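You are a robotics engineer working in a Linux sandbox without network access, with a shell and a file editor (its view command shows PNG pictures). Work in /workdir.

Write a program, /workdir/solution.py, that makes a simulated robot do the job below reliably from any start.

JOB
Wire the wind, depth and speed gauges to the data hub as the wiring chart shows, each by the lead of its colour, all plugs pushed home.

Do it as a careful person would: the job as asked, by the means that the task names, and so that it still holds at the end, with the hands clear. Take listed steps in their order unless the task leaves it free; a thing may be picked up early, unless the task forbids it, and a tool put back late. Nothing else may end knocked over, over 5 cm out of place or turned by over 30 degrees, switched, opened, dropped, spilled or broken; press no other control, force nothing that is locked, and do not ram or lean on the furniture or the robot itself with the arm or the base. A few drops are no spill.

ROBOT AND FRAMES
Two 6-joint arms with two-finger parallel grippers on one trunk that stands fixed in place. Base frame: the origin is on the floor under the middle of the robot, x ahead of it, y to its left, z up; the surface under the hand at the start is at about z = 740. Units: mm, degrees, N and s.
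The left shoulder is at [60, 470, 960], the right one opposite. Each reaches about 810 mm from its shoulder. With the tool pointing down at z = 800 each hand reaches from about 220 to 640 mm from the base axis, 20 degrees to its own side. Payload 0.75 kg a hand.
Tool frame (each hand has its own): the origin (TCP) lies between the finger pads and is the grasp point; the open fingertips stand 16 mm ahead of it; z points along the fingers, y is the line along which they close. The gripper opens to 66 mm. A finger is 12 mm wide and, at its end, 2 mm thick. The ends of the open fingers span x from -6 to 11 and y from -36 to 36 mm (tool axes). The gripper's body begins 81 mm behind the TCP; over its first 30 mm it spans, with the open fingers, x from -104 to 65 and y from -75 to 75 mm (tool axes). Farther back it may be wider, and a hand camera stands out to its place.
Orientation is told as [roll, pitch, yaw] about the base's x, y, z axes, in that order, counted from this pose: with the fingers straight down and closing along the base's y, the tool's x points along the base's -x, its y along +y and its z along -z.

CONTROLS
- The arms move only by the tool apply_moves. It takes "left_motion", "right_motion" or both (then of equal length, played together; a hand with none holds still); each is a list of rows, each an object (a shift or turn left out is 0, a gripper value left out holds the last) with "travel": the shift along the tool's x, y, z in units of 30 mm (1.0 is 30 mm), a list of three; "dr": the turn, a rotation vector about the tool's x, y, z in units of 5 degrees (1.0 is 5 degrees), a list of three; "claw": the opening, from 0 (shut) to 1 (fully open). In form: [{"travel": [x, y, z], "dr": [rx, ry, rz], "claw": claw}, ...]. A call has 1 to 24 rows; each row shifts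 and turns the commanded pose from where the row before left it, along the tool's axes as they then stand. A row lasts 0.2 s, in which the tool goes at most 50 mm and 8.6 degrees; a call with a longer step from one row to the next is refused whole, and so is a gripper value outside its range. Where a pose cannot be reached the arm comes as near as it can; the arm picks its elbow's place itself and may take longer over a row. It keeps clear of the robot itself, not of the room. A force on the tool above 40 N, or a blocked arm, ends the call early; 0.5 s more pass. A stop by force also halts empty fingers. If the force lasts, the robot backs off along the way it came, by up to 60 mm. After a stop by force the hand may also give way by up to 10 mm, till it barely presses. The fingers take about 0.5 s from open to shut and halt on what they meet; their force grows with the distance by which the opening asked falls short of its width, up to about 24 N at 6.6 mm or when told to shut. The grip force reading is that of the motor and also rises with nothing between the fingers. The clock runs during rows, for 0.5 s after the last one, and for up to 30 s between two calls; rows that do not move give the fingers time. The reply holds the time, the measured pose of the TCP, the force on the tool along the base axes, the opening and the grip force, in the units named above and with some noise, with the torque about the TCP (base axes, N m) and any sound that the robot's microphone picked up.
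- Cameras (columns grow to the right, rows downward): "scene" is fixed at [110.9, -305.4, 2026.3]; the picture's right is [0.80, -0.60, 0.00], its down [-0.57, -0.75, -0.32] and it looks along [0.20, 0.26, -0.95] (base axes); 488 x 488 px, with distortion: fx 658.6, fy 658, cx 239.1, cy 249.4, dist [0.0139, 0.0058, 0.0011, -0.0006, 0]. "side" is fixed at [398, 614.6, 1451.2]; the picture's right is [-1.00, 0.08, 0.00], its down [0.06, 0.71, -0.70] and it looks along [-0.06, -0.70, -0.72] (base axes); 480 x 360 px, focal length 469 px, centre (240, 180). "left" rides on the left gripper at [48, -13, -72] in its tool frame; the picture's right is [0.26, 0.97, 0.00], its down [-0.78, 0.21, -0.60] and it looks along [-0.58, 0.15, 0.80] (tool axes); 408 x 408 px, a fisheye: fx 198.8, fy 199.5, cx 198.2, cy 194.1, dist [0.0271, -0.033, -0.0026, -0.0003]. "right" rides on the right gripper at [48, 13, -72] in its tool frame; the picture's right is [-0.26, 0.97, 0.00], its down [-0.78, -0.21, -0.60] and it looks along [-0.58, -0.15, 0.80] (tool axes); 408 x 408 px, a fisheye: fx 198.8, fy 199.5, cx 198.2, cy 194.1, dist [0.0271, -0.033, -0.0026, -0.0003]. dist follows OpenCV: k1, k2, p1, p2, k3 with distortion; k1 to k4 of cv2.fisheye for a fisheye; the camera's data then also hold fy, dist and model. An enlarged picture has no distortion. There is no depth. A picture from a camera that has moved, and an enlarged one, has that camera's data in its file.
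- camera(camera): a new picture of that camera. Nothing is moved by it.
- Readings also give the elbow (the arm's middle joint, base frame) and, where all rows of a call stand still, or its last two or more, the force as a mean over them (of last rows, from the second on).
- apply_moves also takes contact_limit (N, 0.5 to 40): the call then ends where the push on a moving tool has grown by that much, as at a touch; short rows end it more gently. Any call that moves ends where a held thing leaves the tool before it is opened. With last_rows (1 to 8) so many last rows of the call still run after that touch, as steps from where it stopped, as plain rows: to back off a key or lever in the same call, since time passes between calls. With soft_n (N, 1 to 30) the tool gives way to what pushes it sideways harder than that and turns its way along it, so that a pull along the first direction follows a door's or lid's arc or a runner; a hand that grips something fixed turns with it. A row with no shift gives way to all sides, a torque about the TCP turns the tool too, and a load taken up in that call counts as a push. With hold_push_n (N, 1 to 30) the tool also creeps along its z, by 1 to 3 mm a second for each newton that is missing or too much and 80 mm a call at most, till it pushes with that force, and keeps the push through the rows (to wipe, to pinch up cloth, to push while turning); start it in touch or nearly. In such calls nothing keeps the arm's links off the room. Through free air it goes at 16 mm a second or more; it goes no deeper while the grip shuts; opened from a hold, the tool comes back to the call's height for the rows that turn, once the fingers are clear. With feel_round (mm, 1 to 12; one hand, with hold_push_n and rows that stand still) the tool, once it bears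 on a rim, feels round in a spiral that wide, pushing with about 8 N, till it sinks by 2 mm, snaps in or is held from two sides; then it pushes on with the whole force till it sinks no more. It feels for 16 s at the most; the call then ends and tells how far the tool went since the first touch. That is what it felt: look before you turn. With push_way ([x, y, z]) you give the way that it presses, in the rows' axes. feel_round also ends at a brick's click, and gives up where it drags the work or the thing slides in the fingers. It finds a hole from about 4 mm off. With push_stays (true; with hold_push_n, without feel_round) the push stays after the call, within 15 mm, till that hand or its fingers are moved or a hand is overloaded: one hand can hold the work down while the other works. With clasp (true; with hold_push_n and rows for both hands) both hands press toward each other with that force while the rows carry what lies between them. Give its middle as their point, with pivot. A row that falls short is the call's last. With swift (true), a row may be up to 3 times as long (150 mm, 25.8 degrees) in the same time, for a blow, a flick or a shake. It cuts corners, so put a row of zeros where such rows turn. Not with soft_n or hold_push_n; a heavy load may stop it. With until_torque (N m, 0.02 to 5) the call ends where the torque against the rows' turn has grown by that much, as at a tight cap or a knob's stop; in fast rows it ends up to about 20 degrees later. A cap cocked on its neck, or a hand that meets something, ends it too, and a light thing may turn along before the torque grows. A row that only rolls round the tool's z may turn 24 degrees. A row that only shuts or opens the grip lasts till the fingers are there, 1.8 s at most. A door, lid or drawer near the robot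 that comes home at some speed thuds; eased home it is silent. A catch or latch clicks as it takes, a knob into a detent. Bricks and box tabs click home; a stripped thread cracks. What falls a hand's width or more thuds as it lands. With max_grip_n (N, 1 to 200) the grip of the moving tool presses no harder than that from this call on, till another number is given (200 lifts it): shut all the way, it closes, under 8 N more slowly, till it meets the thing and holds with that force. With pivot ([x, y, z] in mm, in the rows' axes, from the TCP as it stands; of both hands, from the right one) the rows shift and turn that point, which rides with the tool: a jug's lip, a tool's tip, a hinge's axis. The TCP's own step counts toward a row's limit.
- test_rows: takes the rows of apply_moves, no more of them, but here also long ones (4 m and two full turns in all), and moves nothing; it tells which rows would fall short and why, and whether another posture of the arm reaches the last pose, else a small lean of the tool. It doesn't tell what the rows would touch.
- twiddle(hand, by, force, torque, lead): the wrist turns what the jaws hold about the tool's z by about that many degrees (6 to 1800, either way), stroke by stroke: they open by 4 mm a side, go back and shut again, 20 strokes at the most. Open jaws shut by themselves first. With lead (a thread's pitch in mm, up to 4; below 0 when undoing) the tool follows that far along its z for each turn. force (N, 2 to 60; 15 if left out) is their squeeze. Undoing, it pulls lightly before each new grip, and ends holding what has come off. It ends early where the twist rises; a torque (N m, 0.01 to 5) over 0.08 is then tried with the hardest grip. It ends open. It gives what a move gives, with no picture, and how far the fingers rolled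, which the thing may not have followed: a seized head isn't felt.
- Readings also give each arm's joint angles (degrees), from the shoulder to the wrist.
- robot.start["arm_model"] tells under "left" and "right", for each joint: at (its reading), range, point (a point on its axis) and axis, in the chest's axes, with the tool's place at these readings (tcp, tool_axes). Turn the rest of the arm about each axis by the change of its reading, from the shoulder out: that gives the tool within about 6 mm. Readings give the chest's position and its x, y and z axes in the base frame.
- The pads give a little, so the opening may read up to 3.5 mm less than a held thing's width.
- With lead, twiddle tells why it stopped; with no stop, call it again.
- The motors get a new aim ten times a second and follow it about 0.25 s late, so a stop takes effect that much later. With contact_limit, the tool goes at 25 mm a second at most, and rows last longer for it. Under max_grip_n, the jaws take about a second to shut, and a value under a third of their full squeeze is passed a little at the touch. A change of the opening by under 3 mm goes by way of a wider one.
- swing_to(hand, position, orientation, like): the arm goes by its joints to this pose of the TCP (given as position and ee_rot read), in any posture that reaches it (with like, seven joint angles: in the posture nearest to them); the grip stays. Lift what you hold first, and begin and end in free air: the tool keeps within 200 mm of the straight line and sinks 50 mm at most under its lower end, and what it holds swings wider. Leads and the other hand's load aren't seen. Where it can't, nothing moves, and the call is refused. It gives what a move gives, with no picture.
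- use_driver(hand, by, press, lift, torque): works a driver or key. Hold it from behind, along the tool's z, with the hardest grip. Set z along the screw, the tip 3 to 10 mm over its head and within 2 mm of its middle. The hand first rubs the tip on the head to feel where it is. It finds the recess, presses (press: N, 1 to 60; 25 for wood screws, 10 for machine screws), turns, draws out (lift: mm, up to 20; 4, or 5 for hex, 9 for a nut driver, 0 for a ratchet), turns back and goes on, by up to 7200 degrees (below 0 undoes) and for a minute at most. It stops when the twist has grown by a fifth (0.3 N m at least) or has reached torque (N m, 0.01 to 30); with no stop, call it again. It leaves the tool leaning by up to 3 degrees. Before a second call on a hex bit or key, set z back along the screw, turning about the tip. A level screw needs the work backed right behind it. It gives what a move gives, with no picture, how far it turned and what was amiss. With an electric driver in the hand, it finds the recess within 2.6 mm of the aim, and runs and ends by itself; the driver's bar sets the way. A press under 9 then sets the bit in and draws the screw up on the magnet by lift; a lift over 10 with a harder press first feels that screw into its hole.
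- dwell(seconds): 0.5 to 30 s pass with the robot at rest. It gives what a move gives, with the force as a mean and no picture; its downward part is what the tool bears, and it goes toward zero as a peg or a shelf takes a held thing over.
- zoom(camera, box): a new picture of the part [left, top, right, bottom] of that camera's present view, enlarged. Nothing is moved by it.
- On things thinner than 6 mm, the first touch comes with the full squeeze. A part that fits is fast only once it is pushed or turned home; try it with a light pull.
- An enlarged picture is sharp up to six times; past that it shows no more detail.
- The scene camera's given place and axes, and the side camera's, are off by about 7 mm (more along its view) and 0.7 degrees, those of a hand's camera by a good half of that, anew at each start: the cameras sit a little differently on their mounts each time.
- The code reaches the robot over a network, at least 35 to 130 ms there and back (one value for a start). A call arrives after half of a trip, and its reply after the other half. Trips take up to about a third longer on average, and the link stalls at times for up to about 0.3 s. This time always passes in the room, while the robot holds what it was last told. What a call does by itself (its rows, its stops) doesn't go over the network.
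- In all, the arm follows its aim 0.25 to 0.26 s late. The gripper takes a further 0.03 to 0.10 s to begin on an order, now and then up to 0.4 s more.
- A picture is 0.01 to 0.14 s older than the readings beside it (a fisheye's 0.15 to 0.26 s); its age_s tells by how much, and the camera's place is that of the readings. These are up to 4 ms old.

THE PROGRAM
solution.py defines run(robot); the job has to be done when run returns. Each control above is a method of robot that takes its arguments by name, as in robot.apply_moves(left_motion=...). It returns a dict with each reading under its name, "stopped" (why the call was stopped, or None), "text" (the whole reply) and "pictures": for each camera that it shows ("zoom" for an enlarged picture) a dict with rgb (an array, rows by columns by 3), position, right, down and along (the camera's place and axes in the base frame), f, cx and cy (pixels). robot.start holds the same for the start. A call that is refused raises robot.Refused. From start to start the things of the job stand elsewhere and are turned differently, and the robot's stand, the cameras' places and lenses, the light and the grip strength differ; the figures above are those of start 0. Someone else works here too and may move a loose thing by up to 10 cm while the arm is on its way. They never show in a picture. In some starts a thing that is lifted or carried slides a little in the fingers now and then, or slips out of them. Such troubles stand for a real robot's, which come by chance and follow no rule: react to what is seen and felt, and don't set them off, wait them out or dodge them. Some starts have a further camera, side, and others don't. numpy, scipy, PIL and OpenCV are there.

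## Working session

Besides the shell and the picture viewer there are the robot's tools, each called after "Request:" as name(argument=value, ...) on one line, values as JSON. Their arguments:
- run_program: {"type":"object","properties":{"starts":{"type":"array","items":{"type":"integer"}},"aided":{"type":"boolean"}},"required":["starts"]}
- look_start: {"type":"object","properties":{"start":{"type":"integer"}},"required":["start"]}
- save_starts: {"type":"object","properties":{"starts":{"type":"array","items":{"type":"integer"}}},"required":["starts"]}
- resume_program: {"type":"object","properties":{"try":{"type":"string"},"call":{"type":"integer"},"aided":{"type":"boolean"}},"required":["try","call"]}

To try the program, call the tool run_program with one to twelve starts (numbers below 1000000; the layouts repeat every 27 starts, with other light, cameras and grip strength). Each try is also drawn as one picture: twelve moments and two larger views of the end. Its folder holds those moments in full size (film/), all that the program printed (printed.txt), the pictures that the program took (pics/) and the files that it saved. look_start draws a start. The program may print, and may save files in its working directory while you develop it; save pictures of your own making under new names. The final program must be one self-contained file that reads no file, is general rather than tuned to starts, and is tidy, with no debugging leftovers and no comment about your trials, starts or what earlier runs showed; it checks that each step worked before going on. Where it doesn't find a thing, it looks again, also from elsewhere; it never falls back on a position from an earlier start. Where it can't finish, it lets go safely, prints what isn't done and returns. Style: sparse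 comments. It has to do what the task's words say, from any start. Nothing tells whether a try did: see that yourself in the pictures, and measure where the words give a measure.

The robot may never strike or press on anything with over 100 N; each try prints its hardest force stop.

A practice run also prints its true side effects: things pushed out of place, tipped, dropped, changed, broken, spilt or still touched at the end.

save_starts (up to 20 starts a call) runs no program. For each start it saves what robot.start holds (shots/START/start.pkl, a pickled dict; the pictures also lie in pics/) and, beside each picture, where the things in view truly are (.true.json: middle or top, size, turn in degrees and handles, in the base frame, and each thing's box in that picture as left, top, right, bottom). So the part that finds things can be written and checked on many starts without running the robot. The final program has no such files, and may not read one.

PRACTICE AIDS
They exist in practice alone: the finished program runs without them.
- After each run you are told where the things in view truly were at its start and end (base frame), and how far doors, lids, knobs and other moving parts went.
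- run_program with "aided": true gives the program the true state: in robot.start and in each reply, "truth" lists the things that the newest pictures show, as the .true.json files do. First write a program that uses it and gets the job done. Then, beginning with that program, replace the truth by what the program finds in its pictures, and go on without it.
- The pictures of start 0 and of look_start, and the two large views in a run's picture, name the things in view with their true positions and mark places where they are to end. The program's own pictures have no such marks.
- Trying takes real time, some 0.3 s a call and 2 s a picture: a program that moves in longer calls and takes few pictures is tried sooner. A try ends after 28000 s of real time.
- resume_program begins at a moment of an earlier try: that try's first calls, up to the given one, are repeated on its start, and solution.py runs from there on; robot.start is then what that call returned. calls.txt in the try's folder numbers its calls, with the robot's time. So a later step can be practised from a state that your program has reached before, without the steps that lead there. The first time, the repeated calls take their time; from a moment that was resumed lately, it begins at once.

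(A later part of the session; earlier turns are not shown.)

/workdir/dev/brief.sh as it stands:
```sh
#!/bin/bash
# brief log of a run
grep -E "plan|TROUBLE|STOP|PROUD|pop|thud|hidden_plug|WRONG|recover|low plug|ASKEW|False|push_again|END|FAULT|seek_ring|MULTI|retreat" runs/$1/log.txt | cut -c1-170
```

```bash
cd /workdir && ls && ls dev && mkdir -p dev/v33 && cp dev/p1_core.py dev/p2_arm.py dev/p3_job.py dev/v33/ && wc -l dev/p*.py && bash dev/brief.sh 033_start207 | head -150
```

```text
dbg
dev
pics
runs
shots
solution.py
start0
tmp
ba.py
ba2.py
base.py
brief.sh
build.py
e1.py
e2.py
e3.py
e4.py
e5.py
ed.py
fake.py
faults.py
geo.py
kin.py
load.py
old_p3.py
p1_core.py
p2_arm.py
p3_job.py
plot.py
plugfit.py
replay.py
sheet.py
short.py
v15
v26
v28
v29
v31
v32
view.py
wrap.py
wrap2.py
x1.py
x2.py
  604 dev/p1_core.py
  298 dev/p2_arm.py
  671 dev/p3_job.py
   13 dev/plot.py
   65 dev/plugfit.py
 1651 total
[ 58   69] plan blue (-109,-144 h1) -> 137.5: right pitch 15 ASIDE RELAY to (-230,5 h61)
[ 96  124] plan blue (-116,-239 h-6) -> 0.0: right pitch 15 ASIDE RELAY to (-190,-265 h-29)
[133  174] plan red (-94,-95 h24) -> -237.5: right pitch 25 roll 0
[145  198] sight ring 0.66 tip [-32.3   2.6   6.5] apex [-21.    0.7  -6.9] pitch 25.0 shift [ -0.1 -20.1  -3.7] tilt [ 0.9  2.4 -1.6] MULTI first 0.66 n 15
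[182  241] plan red (-132,-9 h54) -> -55.0: left pitch 25 roll -10
[192  262] FAULT shift 13 5.867376197631227
[208  285] enter False [0. 0.] [ 0.2 -4.7  0.2]
[218  299] enter False [0. 0.] [ 2.2 -0.6 -0.8]
[255  344] plan yellow (-135,97 h-29) -> -137.5: left pitch 15 RELAY to (-180,-55 h-44)
[292  395] plan yellow (-179,-48 h-51) -> -137.5: right pitch 16 roll 0
[339  459] plan yellow (-114,74 h46) -> 55.0: left pitch 25 roll 0
[356  488] FAULT half pushed
[384  518] take_stock b:(-194,-258 h-29)(-230,5 h54) gaps {-137.5: -0.3, -237.5: 0.1, 55.0: 2.4, -55.0: 0.4} z1172 0 PROUD
[398  541] push_again 
[421  564] plan blue (-194,-258 h-29) -> 0.0: right pitch 15 RELAY to (-90,-25 h16)
[460  615] plan blue (-231,10 h46) -> 137.5: left pitch 25 roll 0
[469  631] FAULT drop
[470  633]    STOP stopped in row 9 (left hand): the held thing left the tool; the commanded pose is now the measured one
[473  637] recover 
[496  660] plan blue (-229,25 h61) -> 137.5: left pitch 25 roll 0
[508  681] sight ring 0.69 tip [-34.5   2.9   2.5] apex [-20.5  -0.3  -5.6] pitch 17.9 shift [-13.  -22.9   0.8] tilt [-0.3 -2.1 -0.9] MULTI first 0.69 n 15
[545  724] FAULT hide blue
[567  742] FAULT hide blue
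[567  742] FAULT hide blue
[567  742] hidden_plug blue ['(-126,-19 h-29)']
[567  742] plan blue (-126,-19 h-29) -> 0.0: left pitch 15 CABLE41 cost 35 open 16 RELAY to (-163,89 h-70)
[603  788] plan blue (-135,24 h-51) -> 0.0: left pitch 16 roll -5
[627  828]    STOP stopped in row 3 (left hand): the force on the tool passed its limit at 40 N (the readings are from after the stop); the commanded pose is now the meas
[630  831] recover 
[653  854] END
```

```bash
cd /workdir && sed -n '/^\[ *603/,$p' runs/033_start207/log.txt | cut -c1-260 | head -80; echo ------; bash dev/brief.sh 033_start126 | cut -c1-220
```

```text
[603  788] take_stock b:(-135,24 h-51) gaps {137.5: -0.7, -137.5: -0.3, -237.5: 0.1, 55.0: -0.1, -55.0: 0.3} z1171 0
[603  788] plan blue (-135,24 h-51) -> 0.0: left pitch 16 roll -5
[607  798] locate [-0.4 -5.   0.3] -5
[612  804] pick width 15.0
[615  808] sight ring 1.00 tip [-34.7  -3.6   1.9] apex [-18.6  -0.8  -7. ] pitch 16.9 shift [ -9.7 -19.6   1.1] tilt [ 0.1 -2.7  0.2] 
[618  811] sight ring 0.62 tip [-13.2   0.4  -2.4] apex [-18.7  -0.6  -7.2] pitch 16.9 shift [ -9.9 -19.2   1.6] tilt [ 0.3 -2.8  0.4]
[619  814]       tip [-3.4  0.7 -0.5]   [-11.9, 10.3, 1.2]
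[620  816]       tip [ 2.6 -0.8 -0.4] push  [-15.7, 13.6, 4.3]
[620  816] enter True [0. 0.] [ 2.6 -0.8 -0.4]
[621  819]       tip [ 5.8 -1.5 -0.3] push 4 [-14.3, 9.3, 6.6]
[622  821]    SOUND heard: snap
[622  821]       tip [10.6 -1.4 -0.7] push 9 [-7.0, 0.0, 5.6]
[623  822] push_home True [10.4 -1.1 -0.5]
[626  827] plug_in 
[627  828]    STOP stopped in row 3 (left hand): the force on the tool passed its limit at 40 N (the readings are from after the stop); the commanded pose is now the measured one
[630  831] recover 
[641  840]    displays 1.0 [499.3  30.1 769.3] r[ 0.5  2.1 -1.5]
[641  840] look_down left eye [ 144.3  160.9 1170.7] was [ 141.7  160.8 1172.5]
[652  849]    displays 0.99 [554.3  36.9 804. ] r[ 2.2 -1.9 -3.3]
[652  849] look_down right eye [ 143.6 -171.8 1170.9] was [ 146.6 -163.1 1172.4]
[653  854] take_stock  gaps {137.5: -0.3, -137.5: -0.2, -237.5: 0.2, 55.0: 0.0, 0.0: -0.0, -55.0: 0.2} z1171 0
[653  854] END
------
[ 58   70] plan blue (-110,-144 h1) -> 137.5: right pitch 15 ASIDE RELAY to (-230,5 h61)
[ 96  126] plan blue (-116,-239 h-7) -> 0.0: right pitch 15 ASIDE RELAY to (-190,-265 h-29)
[133  177] plan red (-96,-96 h23) -> -237.5: right pitch 25 roll 0
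[142  197] FAULT drop
[148  205]    low plug share 0.05
[148  205] sight TROUBLE the red plug isn't in the fingers as it should be
[148  205] plug_in TROUBLE the red plug isn't in the fingers as it should be
[148  205] FAULT recover
[150  208] retreat [ 424.8 -206.2  849.7]
[173  231] plan red (-134,-10 h46) -> -55.0: right pitch 25 roll 10
[186  256]    ASKEW held 0.83 -> 0.95 moved [-0.2 -0.   0.1] turned [ 3.1 -0.2  0. ]
[186  256] sight ring 1.00 tip [-37.9   6.2   1.4] apex [-15.7   0.2   0.6] pitch 25.5 shift [-13.4 -13.2  -2.4] tilt [ 1.2  3.1 -0.4] MULTI first 0.08 n 3
[222  301] plan red (-56,-229 h-22) -> -237.5: right pitch 25 roll 0
[239  331] FAULT half pushed
[267  361] take_stock b:(-196,-260 h-29)(-229,5 h61) y:(-82,178 h-29)(-135,96 h-29) gaps {-237.5: 4.6, -55.0: 0.1} z1174 0 PROUD
[281  384] push_again 
[304  407] plan yellow (-135,98 h-29) -> -137.5: left pitch 15 RELAY to (-200,-70 h-59)
[342  460] plan yellow (-191,-61 h-67) -> -137.5: right pitch 16 roll 0
[395  532] plan yellow (-110,74 h38) -> 55.0: left pitch 25 roll 0
[404  550] FAULT shift 13 -5.747264687659321
[407  554] sight ring 0.73 tip [-29.8  -9.7   8.3] apex [-21.    0.3  -6.3] pitch 26.4 shift [-21.9 -14.2   3.5] tilt [-0.2 -1.  -2.4] MULTI first 0.14 n 14
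[442  599] plan blue (-196,-260 h-29) -> 0.0: right pitch 25 RELAY to (-90,-25 h16)
[481  651] plan blue (-228,11 h46) -> 137.5: left pitch 25 roll 0
[527  713] FAULT hide blue
[549  732] FAULT hide blue
[549  732] FAULT hide blue
[549  732] hidden_plug blue ['(-117,-22 h-23)']
[549  732] plan blue (-117,-22 h-23) -> 0.0: left pitch 15 CABLE51 cost 36 open 16 RELAY to (-155,99 h-72)
[585  779] plan blue (-130,30 h-52) -> 0.0: left pitch 16 roll -5
[613  826]    STOP stopped in row 3 (left hand): the force on the tool passed its limit at 40 N (the readings are from after the stop); the commanded pose is now the meas
[616  830] recover 
[639  853] END
```

```bash
cd /workdir && cat dev/p3_job.py
```

```text
# ---------------------------------------------------------------- grips

def tool_pose(position, heading=0.0, pitch=0.0):
    return pose(position, turn([0, 0, heading]) @ turn([0, -pitch, 0]) @ TOOL_DOWN)


def grip_pose(pitch, heading=0.0):
    """The tool's pose in the frame of a plug that it grips from above."""
    return tool_pose([GRIP_X, 0, 1 - PLUG_HALF], heading, pitch) @ pose(-FINGERTIP)


GRIP_X = -19.0
STAND_OFF = 35.0
WIDEST_GAP = 2.2
MOST_STEPS = 45
PLUG_WIDTHS = (13.0, 18.5)
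CABLE_WIDTHS = (0.8, 4.8)
PLUGGING_GRIPS = (grip_pose(25), grip_pose(16))
MOVING_GRIPS = (grip_pose(15), grip_pose(0), grip_pose(25), grip_pose(0, 180), grip_pose(20, 180), grip_pose(-12))
HELD_TWISTS = tuple(product((0, -25, 25, 45), (0, 15, -15), (0,)))
LYING_TWISTS = tuple(product((0, -25, 25, 45), (0, 15, 30), (0, -18, 18)))
HAND_CORNERS = np.array([[x, y, -81] for x in (-104, -20, 65) for y in (-70, 0, 70)] + [[60, 0, -60]], float)
FINGER_ZONE = plane_grid([GRIP_X - 10, -18, 0], [1.5, 0, 0], [0, 1, 0], (15, 37)).reshape(-1, 3)
FREE_WIDTH = (-320.0, 235.0)  # of the counter before the panel, in the panel's frame
LYING = PLUG_HALF - SOCKET_HEIGHT
COUNTER_HALVES = [cube([-110, y, 0], [200, 175, 40]) for y in (135, -175)]
CHART_LOOKOUTS = ((230, 110, 310, 53), (190, 100, 270, 57), (270, 130, 330, 52))
COUNTER_LOOKOUTS = ((300, 165, 360, 31), (280, 210, 390, 30))

# A place to grip a lead: a plug's pose, or a like one on its cable, so far behind the plug.
Handle = namedtuple("Handle", "cost pose behind opening")
# How to move a plug; without a place to put it down, it goes into its socket.
Plan = namedtuple("Plan", "hand handle grip place")


def middle_of(plug):
    return apply(plug, PLUG_MIDDLE)


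def distance(first, second):
    return np.linalg.norm(middle_of(first) - middle_of(second))


def loop_depth(span):
    """How far a lead's loop reaches back from two plugs that lie so far apart."""
    return np.sqrt(np.maximum(CABLE_LENGTH ** 2 - 1.7 * span ** 2, 0)) / 2 - SLEEVE_END[0]


def lying_plug(middle, heading, dip=0.0):
    return level_pose(middle, heading) @ pose(rotation=turn(dip * LEFT)) @ pose(-PLUG_MIDDLE)


# ---------------------------------------------------------------- the job

class Job:
    def __init__(self, robot):
        self.robot = robot
        self.hands = [Hand(robot, side) for side in ("left", "right")]
        self.camera = None  # the fixed camera that shows the panel
        self.camera_shift = np.eye(4)
        self.panel = None
        self.top = None
        self.edge = None  # the counter's front edge, along the panel's x
        self.wiring = {}  # socket: colour
        self.order = []
        self.gaps = {}  # socket: how far the plug in it seems to stand out
        self.snapped = {}  # socket: the widest gap with which its plug still counts as home
        self.loose = {}  # colour: the poses of the plugs on the counter
        self.misses = []  # hands and places where a grip failed
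        self.jams = []  # hands and sockets where plugging in failed
        self.rests = {colour: [] for colour in COLOURS}  # where plugs were put down on their way
        self.clearings = 0
        self.held = None  # the pose of the held plug in the tool's frame

    def socket(self, y, roll=0.0):
        return self.panel @ pose([0, y, 0], turn([roll, 0, 0]))

    def local(self, points):
        return apply(inv(self.panel), points)

    def sockets(self, colour):
        return sorted(y for y, wanted in self.wiring.items() if wanted == colour)

    def open_sockets(self, colour):
        return [y for y in self.sockets(colour) if y not in self.gaps]

    def anchors(self, colour):
        return [self.socket(y) for y in self.sockets(colour) if y in self.gaps]

    def is_home(self, y):
        return self.gaps.get(y, np.inf) < self.snapped.get(y, -np.inf)

    def park(self, hand, aside=470, height=1020):
        rest = tool_pose([330, aside * hand.sign, height], pitch=(height - 1020) / 5)
        if np.linalg.norm(hand.pose[:3, 3] - rest[:3, 3]) > 40:
            rise = max(TABLE_Z + 160 - hand.pose[2, 3], 0)
            hand.move(pose(rise * (UP + 0.5 * unit(rest[:3, 3] - hand.pose[:3, 3]) * [1, 1, 0])) @ hand.pose, rest)

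    # Looking

    def fixed_view(self, points):
        """An enlarged picture of the points from the fixed camera."""
        box = View(self.robot.start["pictures"][self.camera], self.camera_shift).box(points)
        return View(self.robot.zoom(camera=self.camera, box=box)["pictures"]["zoom"], self.camera_shift)

    def find_panel(self):
        """The panel's pose; its known height sets the fixed camera's right."""
        for rest in ((470, 1020), (200, 1140), (330, 1140)):
            self.clear_view(*rest)
            for self.camera in [name for name in ("scene", "side") if name in self.robot.start["pictures"]]:
                view = self.fixed_view(cube([540, 0, TABLE_Z + 80], [150, 450, 40]))
                rough = spot_panel(view, pose([500, 50, TABLE_Z + SOCKET_HEIGHT]), (140, 240))
                if rough is None:
                    continue
                views = [self.fixed_view(apply(rough, half)) for half in COUNTER_HALVES]
                panel, share = fit_displays(views, rough, rough @ pose([40, -50, 50]), [10, 10, 12, 0.01, 0.01, 3])
                if share > 0.7:
                    self.camera_shift = pose((TABLE_Z + SOCKET_HEIGHT - panel[2, 3]) * UP)
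                    return self.camera_shift @ panel
        raise Trouble("the gauges aren't to be seen")

    def hand_view(self, hand, back, aside, height, pitch):
        """A picture from a hand held high, with its camera level."""
        station = self.panel @ tool_pose([-back, aside * hand.sign - 40, height], pitch=pitch)
        try:
            hand.move(station @ level_pose([0, 0, 0], 90 - heading_of(hand.mount)), opening=8, rest=3)
            return hand.look_down(self.panel)
        finally:
            self.clear_view()

    def read_chart(self):
        for station in CHART_LOOKOUTS:
            for hand in self.hands:
                with suppress(Trouble):
                    return read_wiring(self.hand_view(hand, *station), self.panel)
        return read_wiring(self.fixed_view(apply(self.panel, cube([120, -50, 110], [110, 260, 100]))), self.panel)

    def overviews(self):
        """Ways to get pictures of the counter's two halves, the handiest first."""
        eye = View(self.robot.start["pictures"][self.camera]).eye
        if unit(eye - apply(self.panel, [-120, -50, LYING]))[2] > 0.89:
            yield lambda: [self.fixed_view(apply(self.panel, half)) for half in COUNTER_HALVES]
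        for station in COUNTER_LOOKOUTS:
            yield lambda: [self.hand_view(hand, *station) for hand in self.hands]

    def gap(self, views, y):
        """How far the plug in a socket stands out from home; None if there is none."""
        half, colour = int(y < -20), self.wiring[y]
        plug, share = fit_plug(views[half], colour, self.socket(y), [4, 2, 0.1, 0.1, 2, 2], (5, 3, 3))
        gap, aside, _ = PLUG_MIDDLE - apply(inv(self.socket(y)), middle_of(plug))
        body, _ = views[half].sample(apply(plug, plane_grid([-28, -4, 0], [2, 0, 0], [0, 2, 0], (12, 5))))
        filled = colour_masks(body / self.top.whites[half])[colour].mean()
        return gap if filled + share > (0.7 if y in self.snapped else 1.3) and gap < 8 and abs(aside) < 4 else None

    def loose_plugs(self, colour):
        """The plugs of a colour that lie on the counter, as many as it has open sockets."""
        sights = [(eye, unit(middle_of(anchor) - eye)) for anchor in self.anchors(colour) for eye in self.top.eyes]
        plugs = []
        for score, plug in self.top.plugs(colour):
            seated = any(np.linalg.norm(np.cross(middle_of(plug) - eye, sight)) < 12 for eye, sight in sights)
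            among_other_things = not FREE_WIDTH[0] < self.local(middle_of(plug))[1] < FREE_WIDTH[1]
            if not seated and score > (0.62 if among_other_things else 0.45):
                plugs.append(plug)
        return plugs[:len(self.open_sockets(colour))]

    def take_stock(self, views):
        """Finds the plugs in the sockets and on the counter; tells how many are missing."""
        self.top = TopView(views, self.panel @ pose([-160, -20, LYING]), (175, 345))
        self.edge = self.local(apply(self.top.frame, [self.top.front_edge(), 0, 0]))[0]
        self.gaps = {y: gap for y in self.wiring if (gap := self.gap(views, y)) is not None}
        self.loose = {colour: self.loose_plugs(colour) if self.open_sockets(colour) else [] for colour in COLOURS}
        return len(self.wiring) - len(self.gaps) - sum(map(len, self.loose.values()))

    def survey(self):
        """Takes stock, and again from elsewhere while a plug is missing."""
        looks = []
        for overview in self.overviews():
            with suppress(Trouble):
                views = overview()
                looks.append((self.take_stock(views), views))
                if not looks[-1][0]:
                    break
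        else:
            if not looks:
                raise Trouble("the counter isn't to be seen")
            self.take_stock(min(looks, key=lambda look: look[0])[1])
        self.snapped = {y: gap for y, gap in self.snapped.items() if y in self.gaps}

    def hidden_plug(self, colour):
        """A plug that doesn't show is taken to be where its cable ends, and is drawn out by that."""
        tops = [self.top] + [TopView([view], self.top.frame, self.top.half) for view in self.top.views]
        path = max((top.follow(colour, anchor) for top in tops for anchor in self.anchors(colour)), key=len, default=[])
        if len(path) * CABLE_STEP < 120:
            return []
        plug = path[-1] @ level_pose([0, 0, 0], 180) @ pose(-SLEEVE_END)
        self.misses += [(hand, plug) for hand in self.hands] * 4
        return [plug]

    def prepare(self, hand):
        """Ties a hand's readings to its fingertips and to the panel."""
        y = 95 if hand.sign > 0 else -137
        for back in (220, 245, 195):
            stations = [self.panel @ tool_pose([d - back, y + d, 70]) for d in (-20, 0, 20)]
            hand.move(raised(stations[0], 80), opening=FULL_OPENING)
            if hand.find_fingertips(stations):
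                break
        for aside, back in ((0, 87), (-25, 110), (25, 130)):
            hand.move(self.panel @ tool_pose([-back, y + aside, 76], pitch=40), rest=3)
            if hand.find_sockets(self.panel, hand.look()):
                return
        raise Trouble(f"the {hand.side} hand doesn't see the sockets")

    # Planning

    def fits(self, hand, tool, margin=0.0):
        """Whether a hand can stand and hover there, clear of the panel and above what stands beside it."""
        x, y, z = apply(inv(self.panel) @ tool, HAND_CORNERS).T
        beside = (y < FREE_WIDTH[0]) | (y > FREE_WIDTH[1])
        needed = np.where(x > -15, np.clip(42 + 0.5 * x, 35, 80), np.where(beside, 24, -30))
        return bool(np.all(z > needed)) and hand.near(raised(tool, 55), margin - 10) and hand.ease(tool) > margin

    def ease_at(self, hand, grip, y, roll):
        return hand.ease(self.socket(y, roll) @ pose([3, 0, 0]) @ grip)

    def roll_for(self, hand, grip, y):
        """The least roll about the pin with which a hand reaches a socket with room to push."""
        return max(-hand.sign * np.arange(0, 31, 5), key=lambda roll: min(self.ease_at(hand, grip, y, roll), 7))

    def takers(self, y, leeway):
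        """The hands and grips that can plug into a socket, from the handiest to one worse by the leeway."""
        options = []
        for hand, (rank, grip) in product(self.hands, enumerate(PLUGGING_GRIPS)):
            roll = self.roll_for(hand, grip, y)
            if self.ease_at(hand, grip, y, roll) > 4:
                options.append((abs(roll) + 12 * rank + 25 * self.jams.count((hand, y)), hand, grip))
        if not options:
            raise Trouble("no hand reaches a socket")
        options.sort(key=lambda option: option[0])
        return [(hand, grip) for cost, hand, grip in options if cost <= options[0][0] + leeway]

    def pairs(self, colour):
        """A lead's loose plugs with their sockets, in an order that neither crosses nor drags it."""
        plugs, sockets = self.loose[colour], self.open_sockets(colour)
        if len(plugs) < len(sockets):
            return [(plug, min(sockets, key=lambda y: distance(plug, self.socket(y)))) for plug in plugs]
        left = sum((plug[:3, 1] for plug in plugs), self.panel[:3, 1])

        def rank(pair):
            ways = [(distance(plug, self.socket(pair[1])), plug is pair[0]) for plug in plugs]
            return sum(-way if own else 5 * max(way - CABLE_LENGTH, 0) for way, own in ways)

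        return sorted(zip(sorted(plugs, key=lambda plug: middle_of(plug) @ left), sockets), key=rank)

    def clearance(self, colours, points):
        """How far points lie outside the loops that these leads are yet to form."""
        x, y, _ = np.moveaxis(self.local(points), -1, 0)
        least, corner = np.full(np.shape(x), np.inf), 55
        for colour in filter(self.open_sockets, colours):
            low, high = self.sockets(colour)
            beyond = np.stack([-x - loop_depth(high - low), np.maximum(low - y, y - high)]) + corner
            outside = np.linalg.norm(np.maximum(beyond, 0), axis=0) + np.minimum(beyond.max(0), 0) - corner
            least = np.minimum(least, outside)
        return least

    def in_the_way(self, order):
        """The loose plugs that a lead wired before theirs would cover or push off the counter, the longest way first."""
        tasks = []
        for rank, colour in enumerate(order):
            for plug, y in self.pairs(colour):
                clearance = self.clearance(order[:rank], middle_of(plug))
                if clearance < (250 if self.local(middle_of(plug))[0] < self.edge + 20 else 28):
                    tasks.append((colour, plug, y))
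        return sorted(tasks, key=lambda task: -distance(task[1], self.socket(task[2])))

    def best_order(self):
        """The order of the leads: few plugs in the way, and the long ways last."""
        ways = {colour: sum(distance(plug, self.socket(y)) for plug, y in self.pairs(colour)) for colour in self.loose}
        return min(permutations(sorted(ways)), key=lambda order: 250 * len(self.in_the_way(order))
                   - sum(rank * ways[colour] for rank, colour in enumerate(order)))

    def handle(self, colour, place, behind):
        """Rates a place to grip by the room that the fingers have there."""
        half = CABLE_HALF if behind else PLUG_HALF
        zone, beside = apply(place, FINGER_ZONE), np.abs(FINGER_ZONE[:, 1]) - half
        met = self.top.at(self.top.others(colour), zone) | self.top.at(self.top.masks[colour], zone) & (beside > 7)
        room = np.sort(np.append(beside[met], [10] * 4))[3]
        x, y, _ = self.local(zone).T
        under = any(np.any((x > -60) & (np.abs(y - taken) < 14)) for taken in self.gaps)
< truncated lines 291-370 >
...if cost < best[0] else []:
                if (hand.near(raised(goal @ grip, 65), 0) and self.fits(hand, goal @ grip, 1)
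                        and abs(hand.wrist(goal @ grip) - hand.wrist(handle.pose @ grip)) < 170):
                    best = (cost, Plan(hand, handle, grip, goal))
                    break
        return best[1]

    def plan(self, colour, plug, y, aside, limit):
        """How to take a plug toward its socket with a grip that costs no more than the limit."""
        takers = self.takers(y, limit / 3.5 + 4 * len(self.rests[colour]))
        for handle in self.handles(colour, plug):
            failed = [hand for hand, place in self.misses if distance(place, handle.pose) < 40]
            hands = [hand for hand in self.hands if handle.cost + 45 * failed.count(hand) <= limit]
            direct = not aside and not handle.behind
            for hand, grip in takers if direct else []:
                if hand in hands and self.fits(hand, plug @ grip):
                    return Plan(hand, handle, grip, None)
            givers = [(hand, grip) for grip in MOVING_GRIPS for hand in hands if self.fits(hand, handle.pose @ grip)]
            if plan := self.relay(colour, plug, handle, givers, takers, direct, limit):
                return plan
        return None

    def tasks(self):
        """What could be done next, the best first: plug, socket, whether it only goes aside, dearest grip."""
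        for task in self.in_the_way(self.order) if self.clearings < 5 else []:
            yield *task, True, 70
        for colour in filter(self.open_sockets, self.order):
            self.loose[colour] = self.loose[colour] or self.hidden_plug(colour)
            for limit in (70, 140, 250, 400):
                for plug, y in self.pairs(colour):
                    yield colour, plug, y, False, limit

    # Handling

    def adapted(self, hand, plug, grip):
        """The grip for a plug that may be tipped: it follows the plug as far as the hand has room."""
        pivot = pose([GRIP_X, 0, 0])
        grips = [pivot @ pose(rotation=turn(-share * dip_of(plug) * LEFT)) @ inv(pivot) @ grip for share in (0, 0.5, 1)]
        return next((grip for grip in grips if self.fits(hand, plug @ grip, -4)), grips[-1])

    def locate(self, hand, colour, plug, grip):
        """A lying plug's pose as the hand sees it from close above."""
        near = TopView([hand.look()], pose(middle_of(plug)), (70, 70)).plugs(colour)
        near = [seen for _, seen in near if distance(seen, plug) < 35]
        if not near:
            raise Trouble(f"the {colour} plug isn't where it was")
        plug = near[0]
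        for _ in range(3):
            tool = plug @ self.adapted(hand, plug, grip)
            if not self.fits(hand, tool, -4):
                raise Trouble(f"the {colour} plug has moved out of reach")
            hand.move(raised(tool, 32), step=10, rest=2)
            view = hand.zoom(hand.box(apply(plug, cube([-20, 0, 0], [32, 16, 14]))))
            seen, share = fit_askew_plug(view, colour, plug, [4, 4, 3, 3, 3, 8], LYING_TWISTS)
            if share < 0.45:
                raise Trouble(f"the {colour} plug isn't clearly to be seen")
            middle = np.maximum(middle_of(seen), [-np.inf, -np.inf, TABLE_Z + PLUG_HALF - 2])
            before, plug = plug, lying_plug(middle, heading_of(seen), dip_of(seen) if abs(dip_of(seen)) > 8 else 0)
            if distance(before, plug) < 7 and np.linalg.norm(turn_vector((inv(before) @ plug)[:3, :3])) < 10:
                break
        return plug

    def locate_cable(self, hand, colour, place):
        """A place on a cable as the hand sees it from close above."""
        point = place @ pose([GRIP_X, 0, CABLE_HALF - PLUG_HALF])
        near = TopView([hand.look()], pose(point[:3, 3]), (45, 45))
        shown = cv2.GaussianBlur(np.float32(near.masks[colour]), (0, 0), 1.2)
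        line = np.outer(np.arange(-10, 11, 2), [1, 0, 0])
        options = [(aside, bend) for aside in range(-12, 13) for bend in range(-20, 21, 10)]
        scores = [near.at(shown, apply(point @ level_pose([0, aside, 0], bend), line)).mean() - 0.01 * abs(aside)
                  for aside, bend in options]
        if max(scores) < 0.35:
            raise Trouble(f"the {colour} cable isn't where it was")
        aside, bend = options[np.argmax(scores)]
        return place @ level_pose([GRIP_X, aside, 0], bend) @ pose([-GRIP_X, 0, 0])

    def close_on(self, hand, place, grip, widths):
        hand.move(raised(place @ grip, 18), step=6)
        hand.move(place @ grip, step=4, way=-UP)
        hand.move(hand.pose)
        hand.grip(0)
        if not widths[0] < hand.width < widths[1]:
            raise Trouble(f"the fingers closed to {hand.width} mm")
        self.held = inv(grip)

    def pick(self, hand, colour, handle, grip):
        above = pose([0, 15 * hand.sign, 140]) @ handle.pose @ grip
        hand.move(above, raised(handle.pose @ grip, 55), opening=APPROACH_OPENING, rest=2)
        if handle.behind:
            place, widths = raised(self.locate_cable(hand, colour, handle.pose), -4), CABLE_WIDTHS
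        else:
            place, widths = self.locate(hand, colour, handle.pose, grip), PLUG_WIDTHS
            grip = self.adapted(hand, place, grip)
        if handle.opening < APPROACH_OPENING:
            hand.grip(handle.opening)
        self.close_on(hand, place, grip, widths)
        back = np.clip(self.local(hand.pose[:3, 3])[0] + 65, 0, 20)
        hand.move(pose(30 * UP - back * self.panel[:3, 0]) @ hand.pose, step=8, rest=2)

    def carry(self, hand, goal):
        """Takes the held plug over the other leads to a pose."""
        ends = [hand.pose @ self.held, goal]
        height = TABLE_Z + SOCKET_HEIGHT + 30
        stations = [raised(end, max(height - end[2, 3], 0)) for end in ends] + [goal]
        hand.move(*[station @ inv(self.held) for station in stations], step=15, rest=2)

    def let_go(self, hand):
        hand.move(hand.pose)
        hand.grip(APPROACH_OPENING)
        away = np.cross(np.cross(hand.pose[:3, 1], UP), hand.pose[:3, 1])
        self.held = None
        hand.move(pose(55 * away) @ hand.pose, step=10)

    def put_down(self, hand, place):
        self.carry(hand, raised(place, 12))
        hand.move(raised(place, 1.5) @ inv(self.held), step=4, way=-UP)
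        self.let_go(hand)

    def pin_tip(self, hand, socket):
        """Where the held plug's pin ends, in the socket's frame."""
        return apply(inv(socket) @ hand.pose @ self.held, [PIN_LENGTH, 0, 0])

    def aim(self, socket, depth, aside=(0, 0)):
        """The tool's pose that brings the pin's end to a depth in the socket."""
        return socket @ pose([depth - PIN_LENGTH, *aside]) @ inv(self.held)

    def sight(self, hand, y):
        """Measures the held plug in pictures that also show its socket, and returns them."""
        plug = hand.pose @ self.held
        points = np.vstack([apply(plug, cube([-20, 0, 0], [22, 11, 11])),
                            apply(self.socket(y), cube([0, 0, 0], [0, 13, 13]))])
        views = [hand.look(), hand.zoom(hand.box(points))]
        plug, share = fit_askew_plug(views[1], self.wiring[y], plug, [4, 1.5, 3, 2, 8, 2], HELD_TWISTS)
        if share < 0.45:
            raise Trouble(f"the {self.wiring[y]} plug isn't in the fingers as it should be")
        self.held = inv(hand.pose) @ plug
        return views

    def seek_ring(self, hand, y, socket):
        """Shifts the plug about before the panel until the socket's ring shows between the fingers."""
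        shift = hand.shift
        for up, aside in product((0, 8, -8), (0, 12, -12)):
            hand.shift = shift + self.panel[:3, :3] @ [0, aside, up]
            hand.move(self.aim(socket, -STAND_OFF), step=6, rest=2)
            if hand.sight_ring(self.panel, self.sight(hand, y), y):
                return
        raise Trouble("the socket isn't clearly to be seen")

    def line_up(self, hand, y, socket):
        """Holds the plug straight before its socket, with the ring in sight."""
        for _ in range(4):
            if not hand.sight_ring(self.panel, self.sight(hand, y), y):
                self.seek_ring(hand, y, socket)
            if np.linalg.norm(turn_vector((inv(hand.pose) @ self.aim(socket, 0))[:3, :3])) < 5:
                return
            hand.move(self.aim(socket, -STAND_OFF), step=6, rest=2)
        raise Trouble("the plug doesn't come straight before its socket")

    def enter(self, hand, socket, aside):
        """Nudges the pin into the socket's mouth."""
        for _ in range(3):
            hand.move(self.aim(socket, -3, aside), step=1.5)
            if np.linalg.norm(self.pin_tip(hand, socket)[1:] - aside) < 1.4:
                break
            hand.move(self.aim(socket, -12, aside), step=3)
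            hand.move(self.aim(socket, -7, aside), step=1.5)
        for _ in range(3):
            hand.move(self.aim(socket, 4.5, aside), step=1.0, way=socket[:3, 0])
            tip = self.pin_tip(hand, socket)
            if tip[0] > 2.2 or np.linalg.norm(tip[1:] - aside) > 2.2:
                break
        return tip[0] > 2.2

    def push_home(self, hand, socket):
        """Pushes harder and harder; tells whether the plug snapped in."""
        for force in (4, 9, 13, 17, 22, 27):
            tip = self.pin_tip(hand, socket)
            if hand.heard_snap or np.linalg.norm(tip[1:]) > 4:
                break
            goal = self.aim(socket, max(tip[0], PIN_LENGTH), tip[1:] / 2)
            hand.move(goal, step=1.0, rest=3, way=socket[:3, 0], force=force)
        hand.move(hand.pose, rest=2)
        return hand.heard_snap

    def plug_in(self, hand, y, grip):
        socket = self.socket(y, self.roll_for(hand, grip, y))
        self.carry(hand, socket @ pose([-STAND_OFF - PIN_LENGTH, 0, 0]))
        for aside in np.array([(0, 0), (0, 0), (0, -1.3), (0, 1.3), (1.3, 0), (-1.3, 0)]):
            self.line_up(hand, y, socket)
            socket = self.socket(y, self.roll_for(hand, inv(self.held), y))
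            hand.move(self.aim(socket, -10), step=4, rest=2)
            hand.sight_panel(self.panel, self.sight(hand, y), (3, 2, 1, 1))
            if self.enter(hand, socket, aside) and self.push_home(hand, socket):
                return self.let_go(hand)
            hand.move(self.aim(socket, -10), self.aim(socket, -STAND_OFF), step=3, rest=2)
        raise Trouble(f"the {self.wiring[y]} plug doesn't go home")

    def push_again(self, hand, y, grip):
        """Grips a plug that seems to stand proud of its socket and pushes it home."""
        socket = self.socket(y, self.roll_for(hand, grip, y))
        plug = socket @ pose([-self.gaps[y], 0, 0])
        stations = raised(pose([-50, 0, 0]) @ plug @ grip, 100), raised(pose([-20, 0, 0]) @ plug @ grip, 35)
        hand.move(*stations, opening=APPROACH_OPENING, rest=3)
        hand.sight_panel(self.panel, [hand.look()], (5, 3, 2, 1, 1), [4, 4, 4, 1, 1, 1])
        self.close_on(hand, plug, grip, PLUG_WIDTHS)
        hand.sight_panel(self.panel, self.sight(hand, y), (2, 1, 1))
        if not self.push_home(hand, socket):
            hand.sight_panel(self.panel, self.sight(hand, y), (2, 1, 1))
            if y not in self.snapped or self.pin_tip(hand, socket)[0] < PIN_LENGTH - WIDEST_GAP:
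                raise Trouble(f"the {self.wiring[y]} plug doesn't go home")
            self.snapped[y] = self.gaps[y] + 1
        self.let_go(hand)

    def recover(self, hand):
        """Puts down what the hand may hold, and takes the hand up."""
        if self.held is not None and hand.width > 1 and not hand.heard_snap:
            plug = inv(self.panel) @ hand.pose @ self.held
            back = self.panel @ pose([min(-80 - plug[0, 3], 0), 0, 0])
            place = back @ level_pose([*plug[:2, 3], LYING + 2], heading_of(plug))
            self.held, held = None, self.held
            hand.move(back @ plug @ inv(held), place @ inv(held), step=6)
        self.let_go(hand)

    def step(self):
        """Does the next thing that can be done."""
        for y in self.gaps:
            if not self.is_home(y):
                hand, grip = self.takers(y, 0)[0]
                return self.seat(self.push_again, hand, y, grip)
        for colour, plug, y, aside, limit in self.tasks():
            if plan := self.plan(colour, plug, y, aside, limit):
                break
        else:
            raise Trouble("no hand can get at a loose plug")
        hand, handle, grip, place = plan
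        self.clearings += aside
        if not self.attempt(hand, lambda: self.pick(hand, colour, handle, grip)):
            self.misses.append((hand, handle.pose))
        elif place is not None:
            self.rests[colour] += [] if aside else [place]
            self.attempt(hand, lambda: self.put_down(hand, place))
        else:
            self.seat(self.plug_in, hand, y, grip)

    def seat(self, action, hand, y, grip):
        """Runs an action that is to get a plug home, and notes how it went."""
        if not self.attempt(hand, lambda: action(hand, y, grip)):
            self.jams.append((hand, y))
        if hand.heard_snap:
            self.snapped.setdefault(y, WIDEST_GAP)

    def attempt(self, hand, action):
        """Runs an action; if it fails, leaves the hand empty and clear."""
        hand.heard_snap = False
        try:
            action()
            return True
        except Trouble:
            hand.tilt, hand.shift = hand.trusted
            try:
                self.recover(hand)
            except Trouble:
                self.held = None
                hand.retreat()
            return False

    def clear_view(self, *rest):
        for hand in self.hands:
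            if not any(self.attempt(hand, lambda: self.park(hand, *rest)) for _ in range(3)):
                raise Trouble(f"the {hand.side} arm doesn't get out of the way")

    def work(self):
        self.panel = self.find_panel()
        for hand in self.hands:
            self.clear_view()
            if not any(self.attempt(hand, lambda: self.prepare(hand)) for _ in range(2)):
                raise Trouble(f"the {hand.side} hand doesn't see the sockets")
        self.clear_view()
        self.wiring = self.read_chart()
        self.survey()
        self.order = self.best_order()
        for _ in range(MOST_STEPS):
            if all(map(self.is_home, self.wiring)):
                return
            self.step()
            self.clear_view()
            self.survey()


def run(robot):
    job = Job(robot)
    try:
        job.work()
    except Trouble as trouble:
        print(f"Gave up: {trouble}.")
        with suppress(Trouble):
            job.clear_view()
    if not job.wiring:
        print("Not done: no lead is plugged in.")
    for y, colour in job.wiring.items():
        if not job.is_home(y):
            print(f"Not done: the {colour} lead isn't home in {'the hub' if y in HUB_SOCKETS else 'its gauge'}.")
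```

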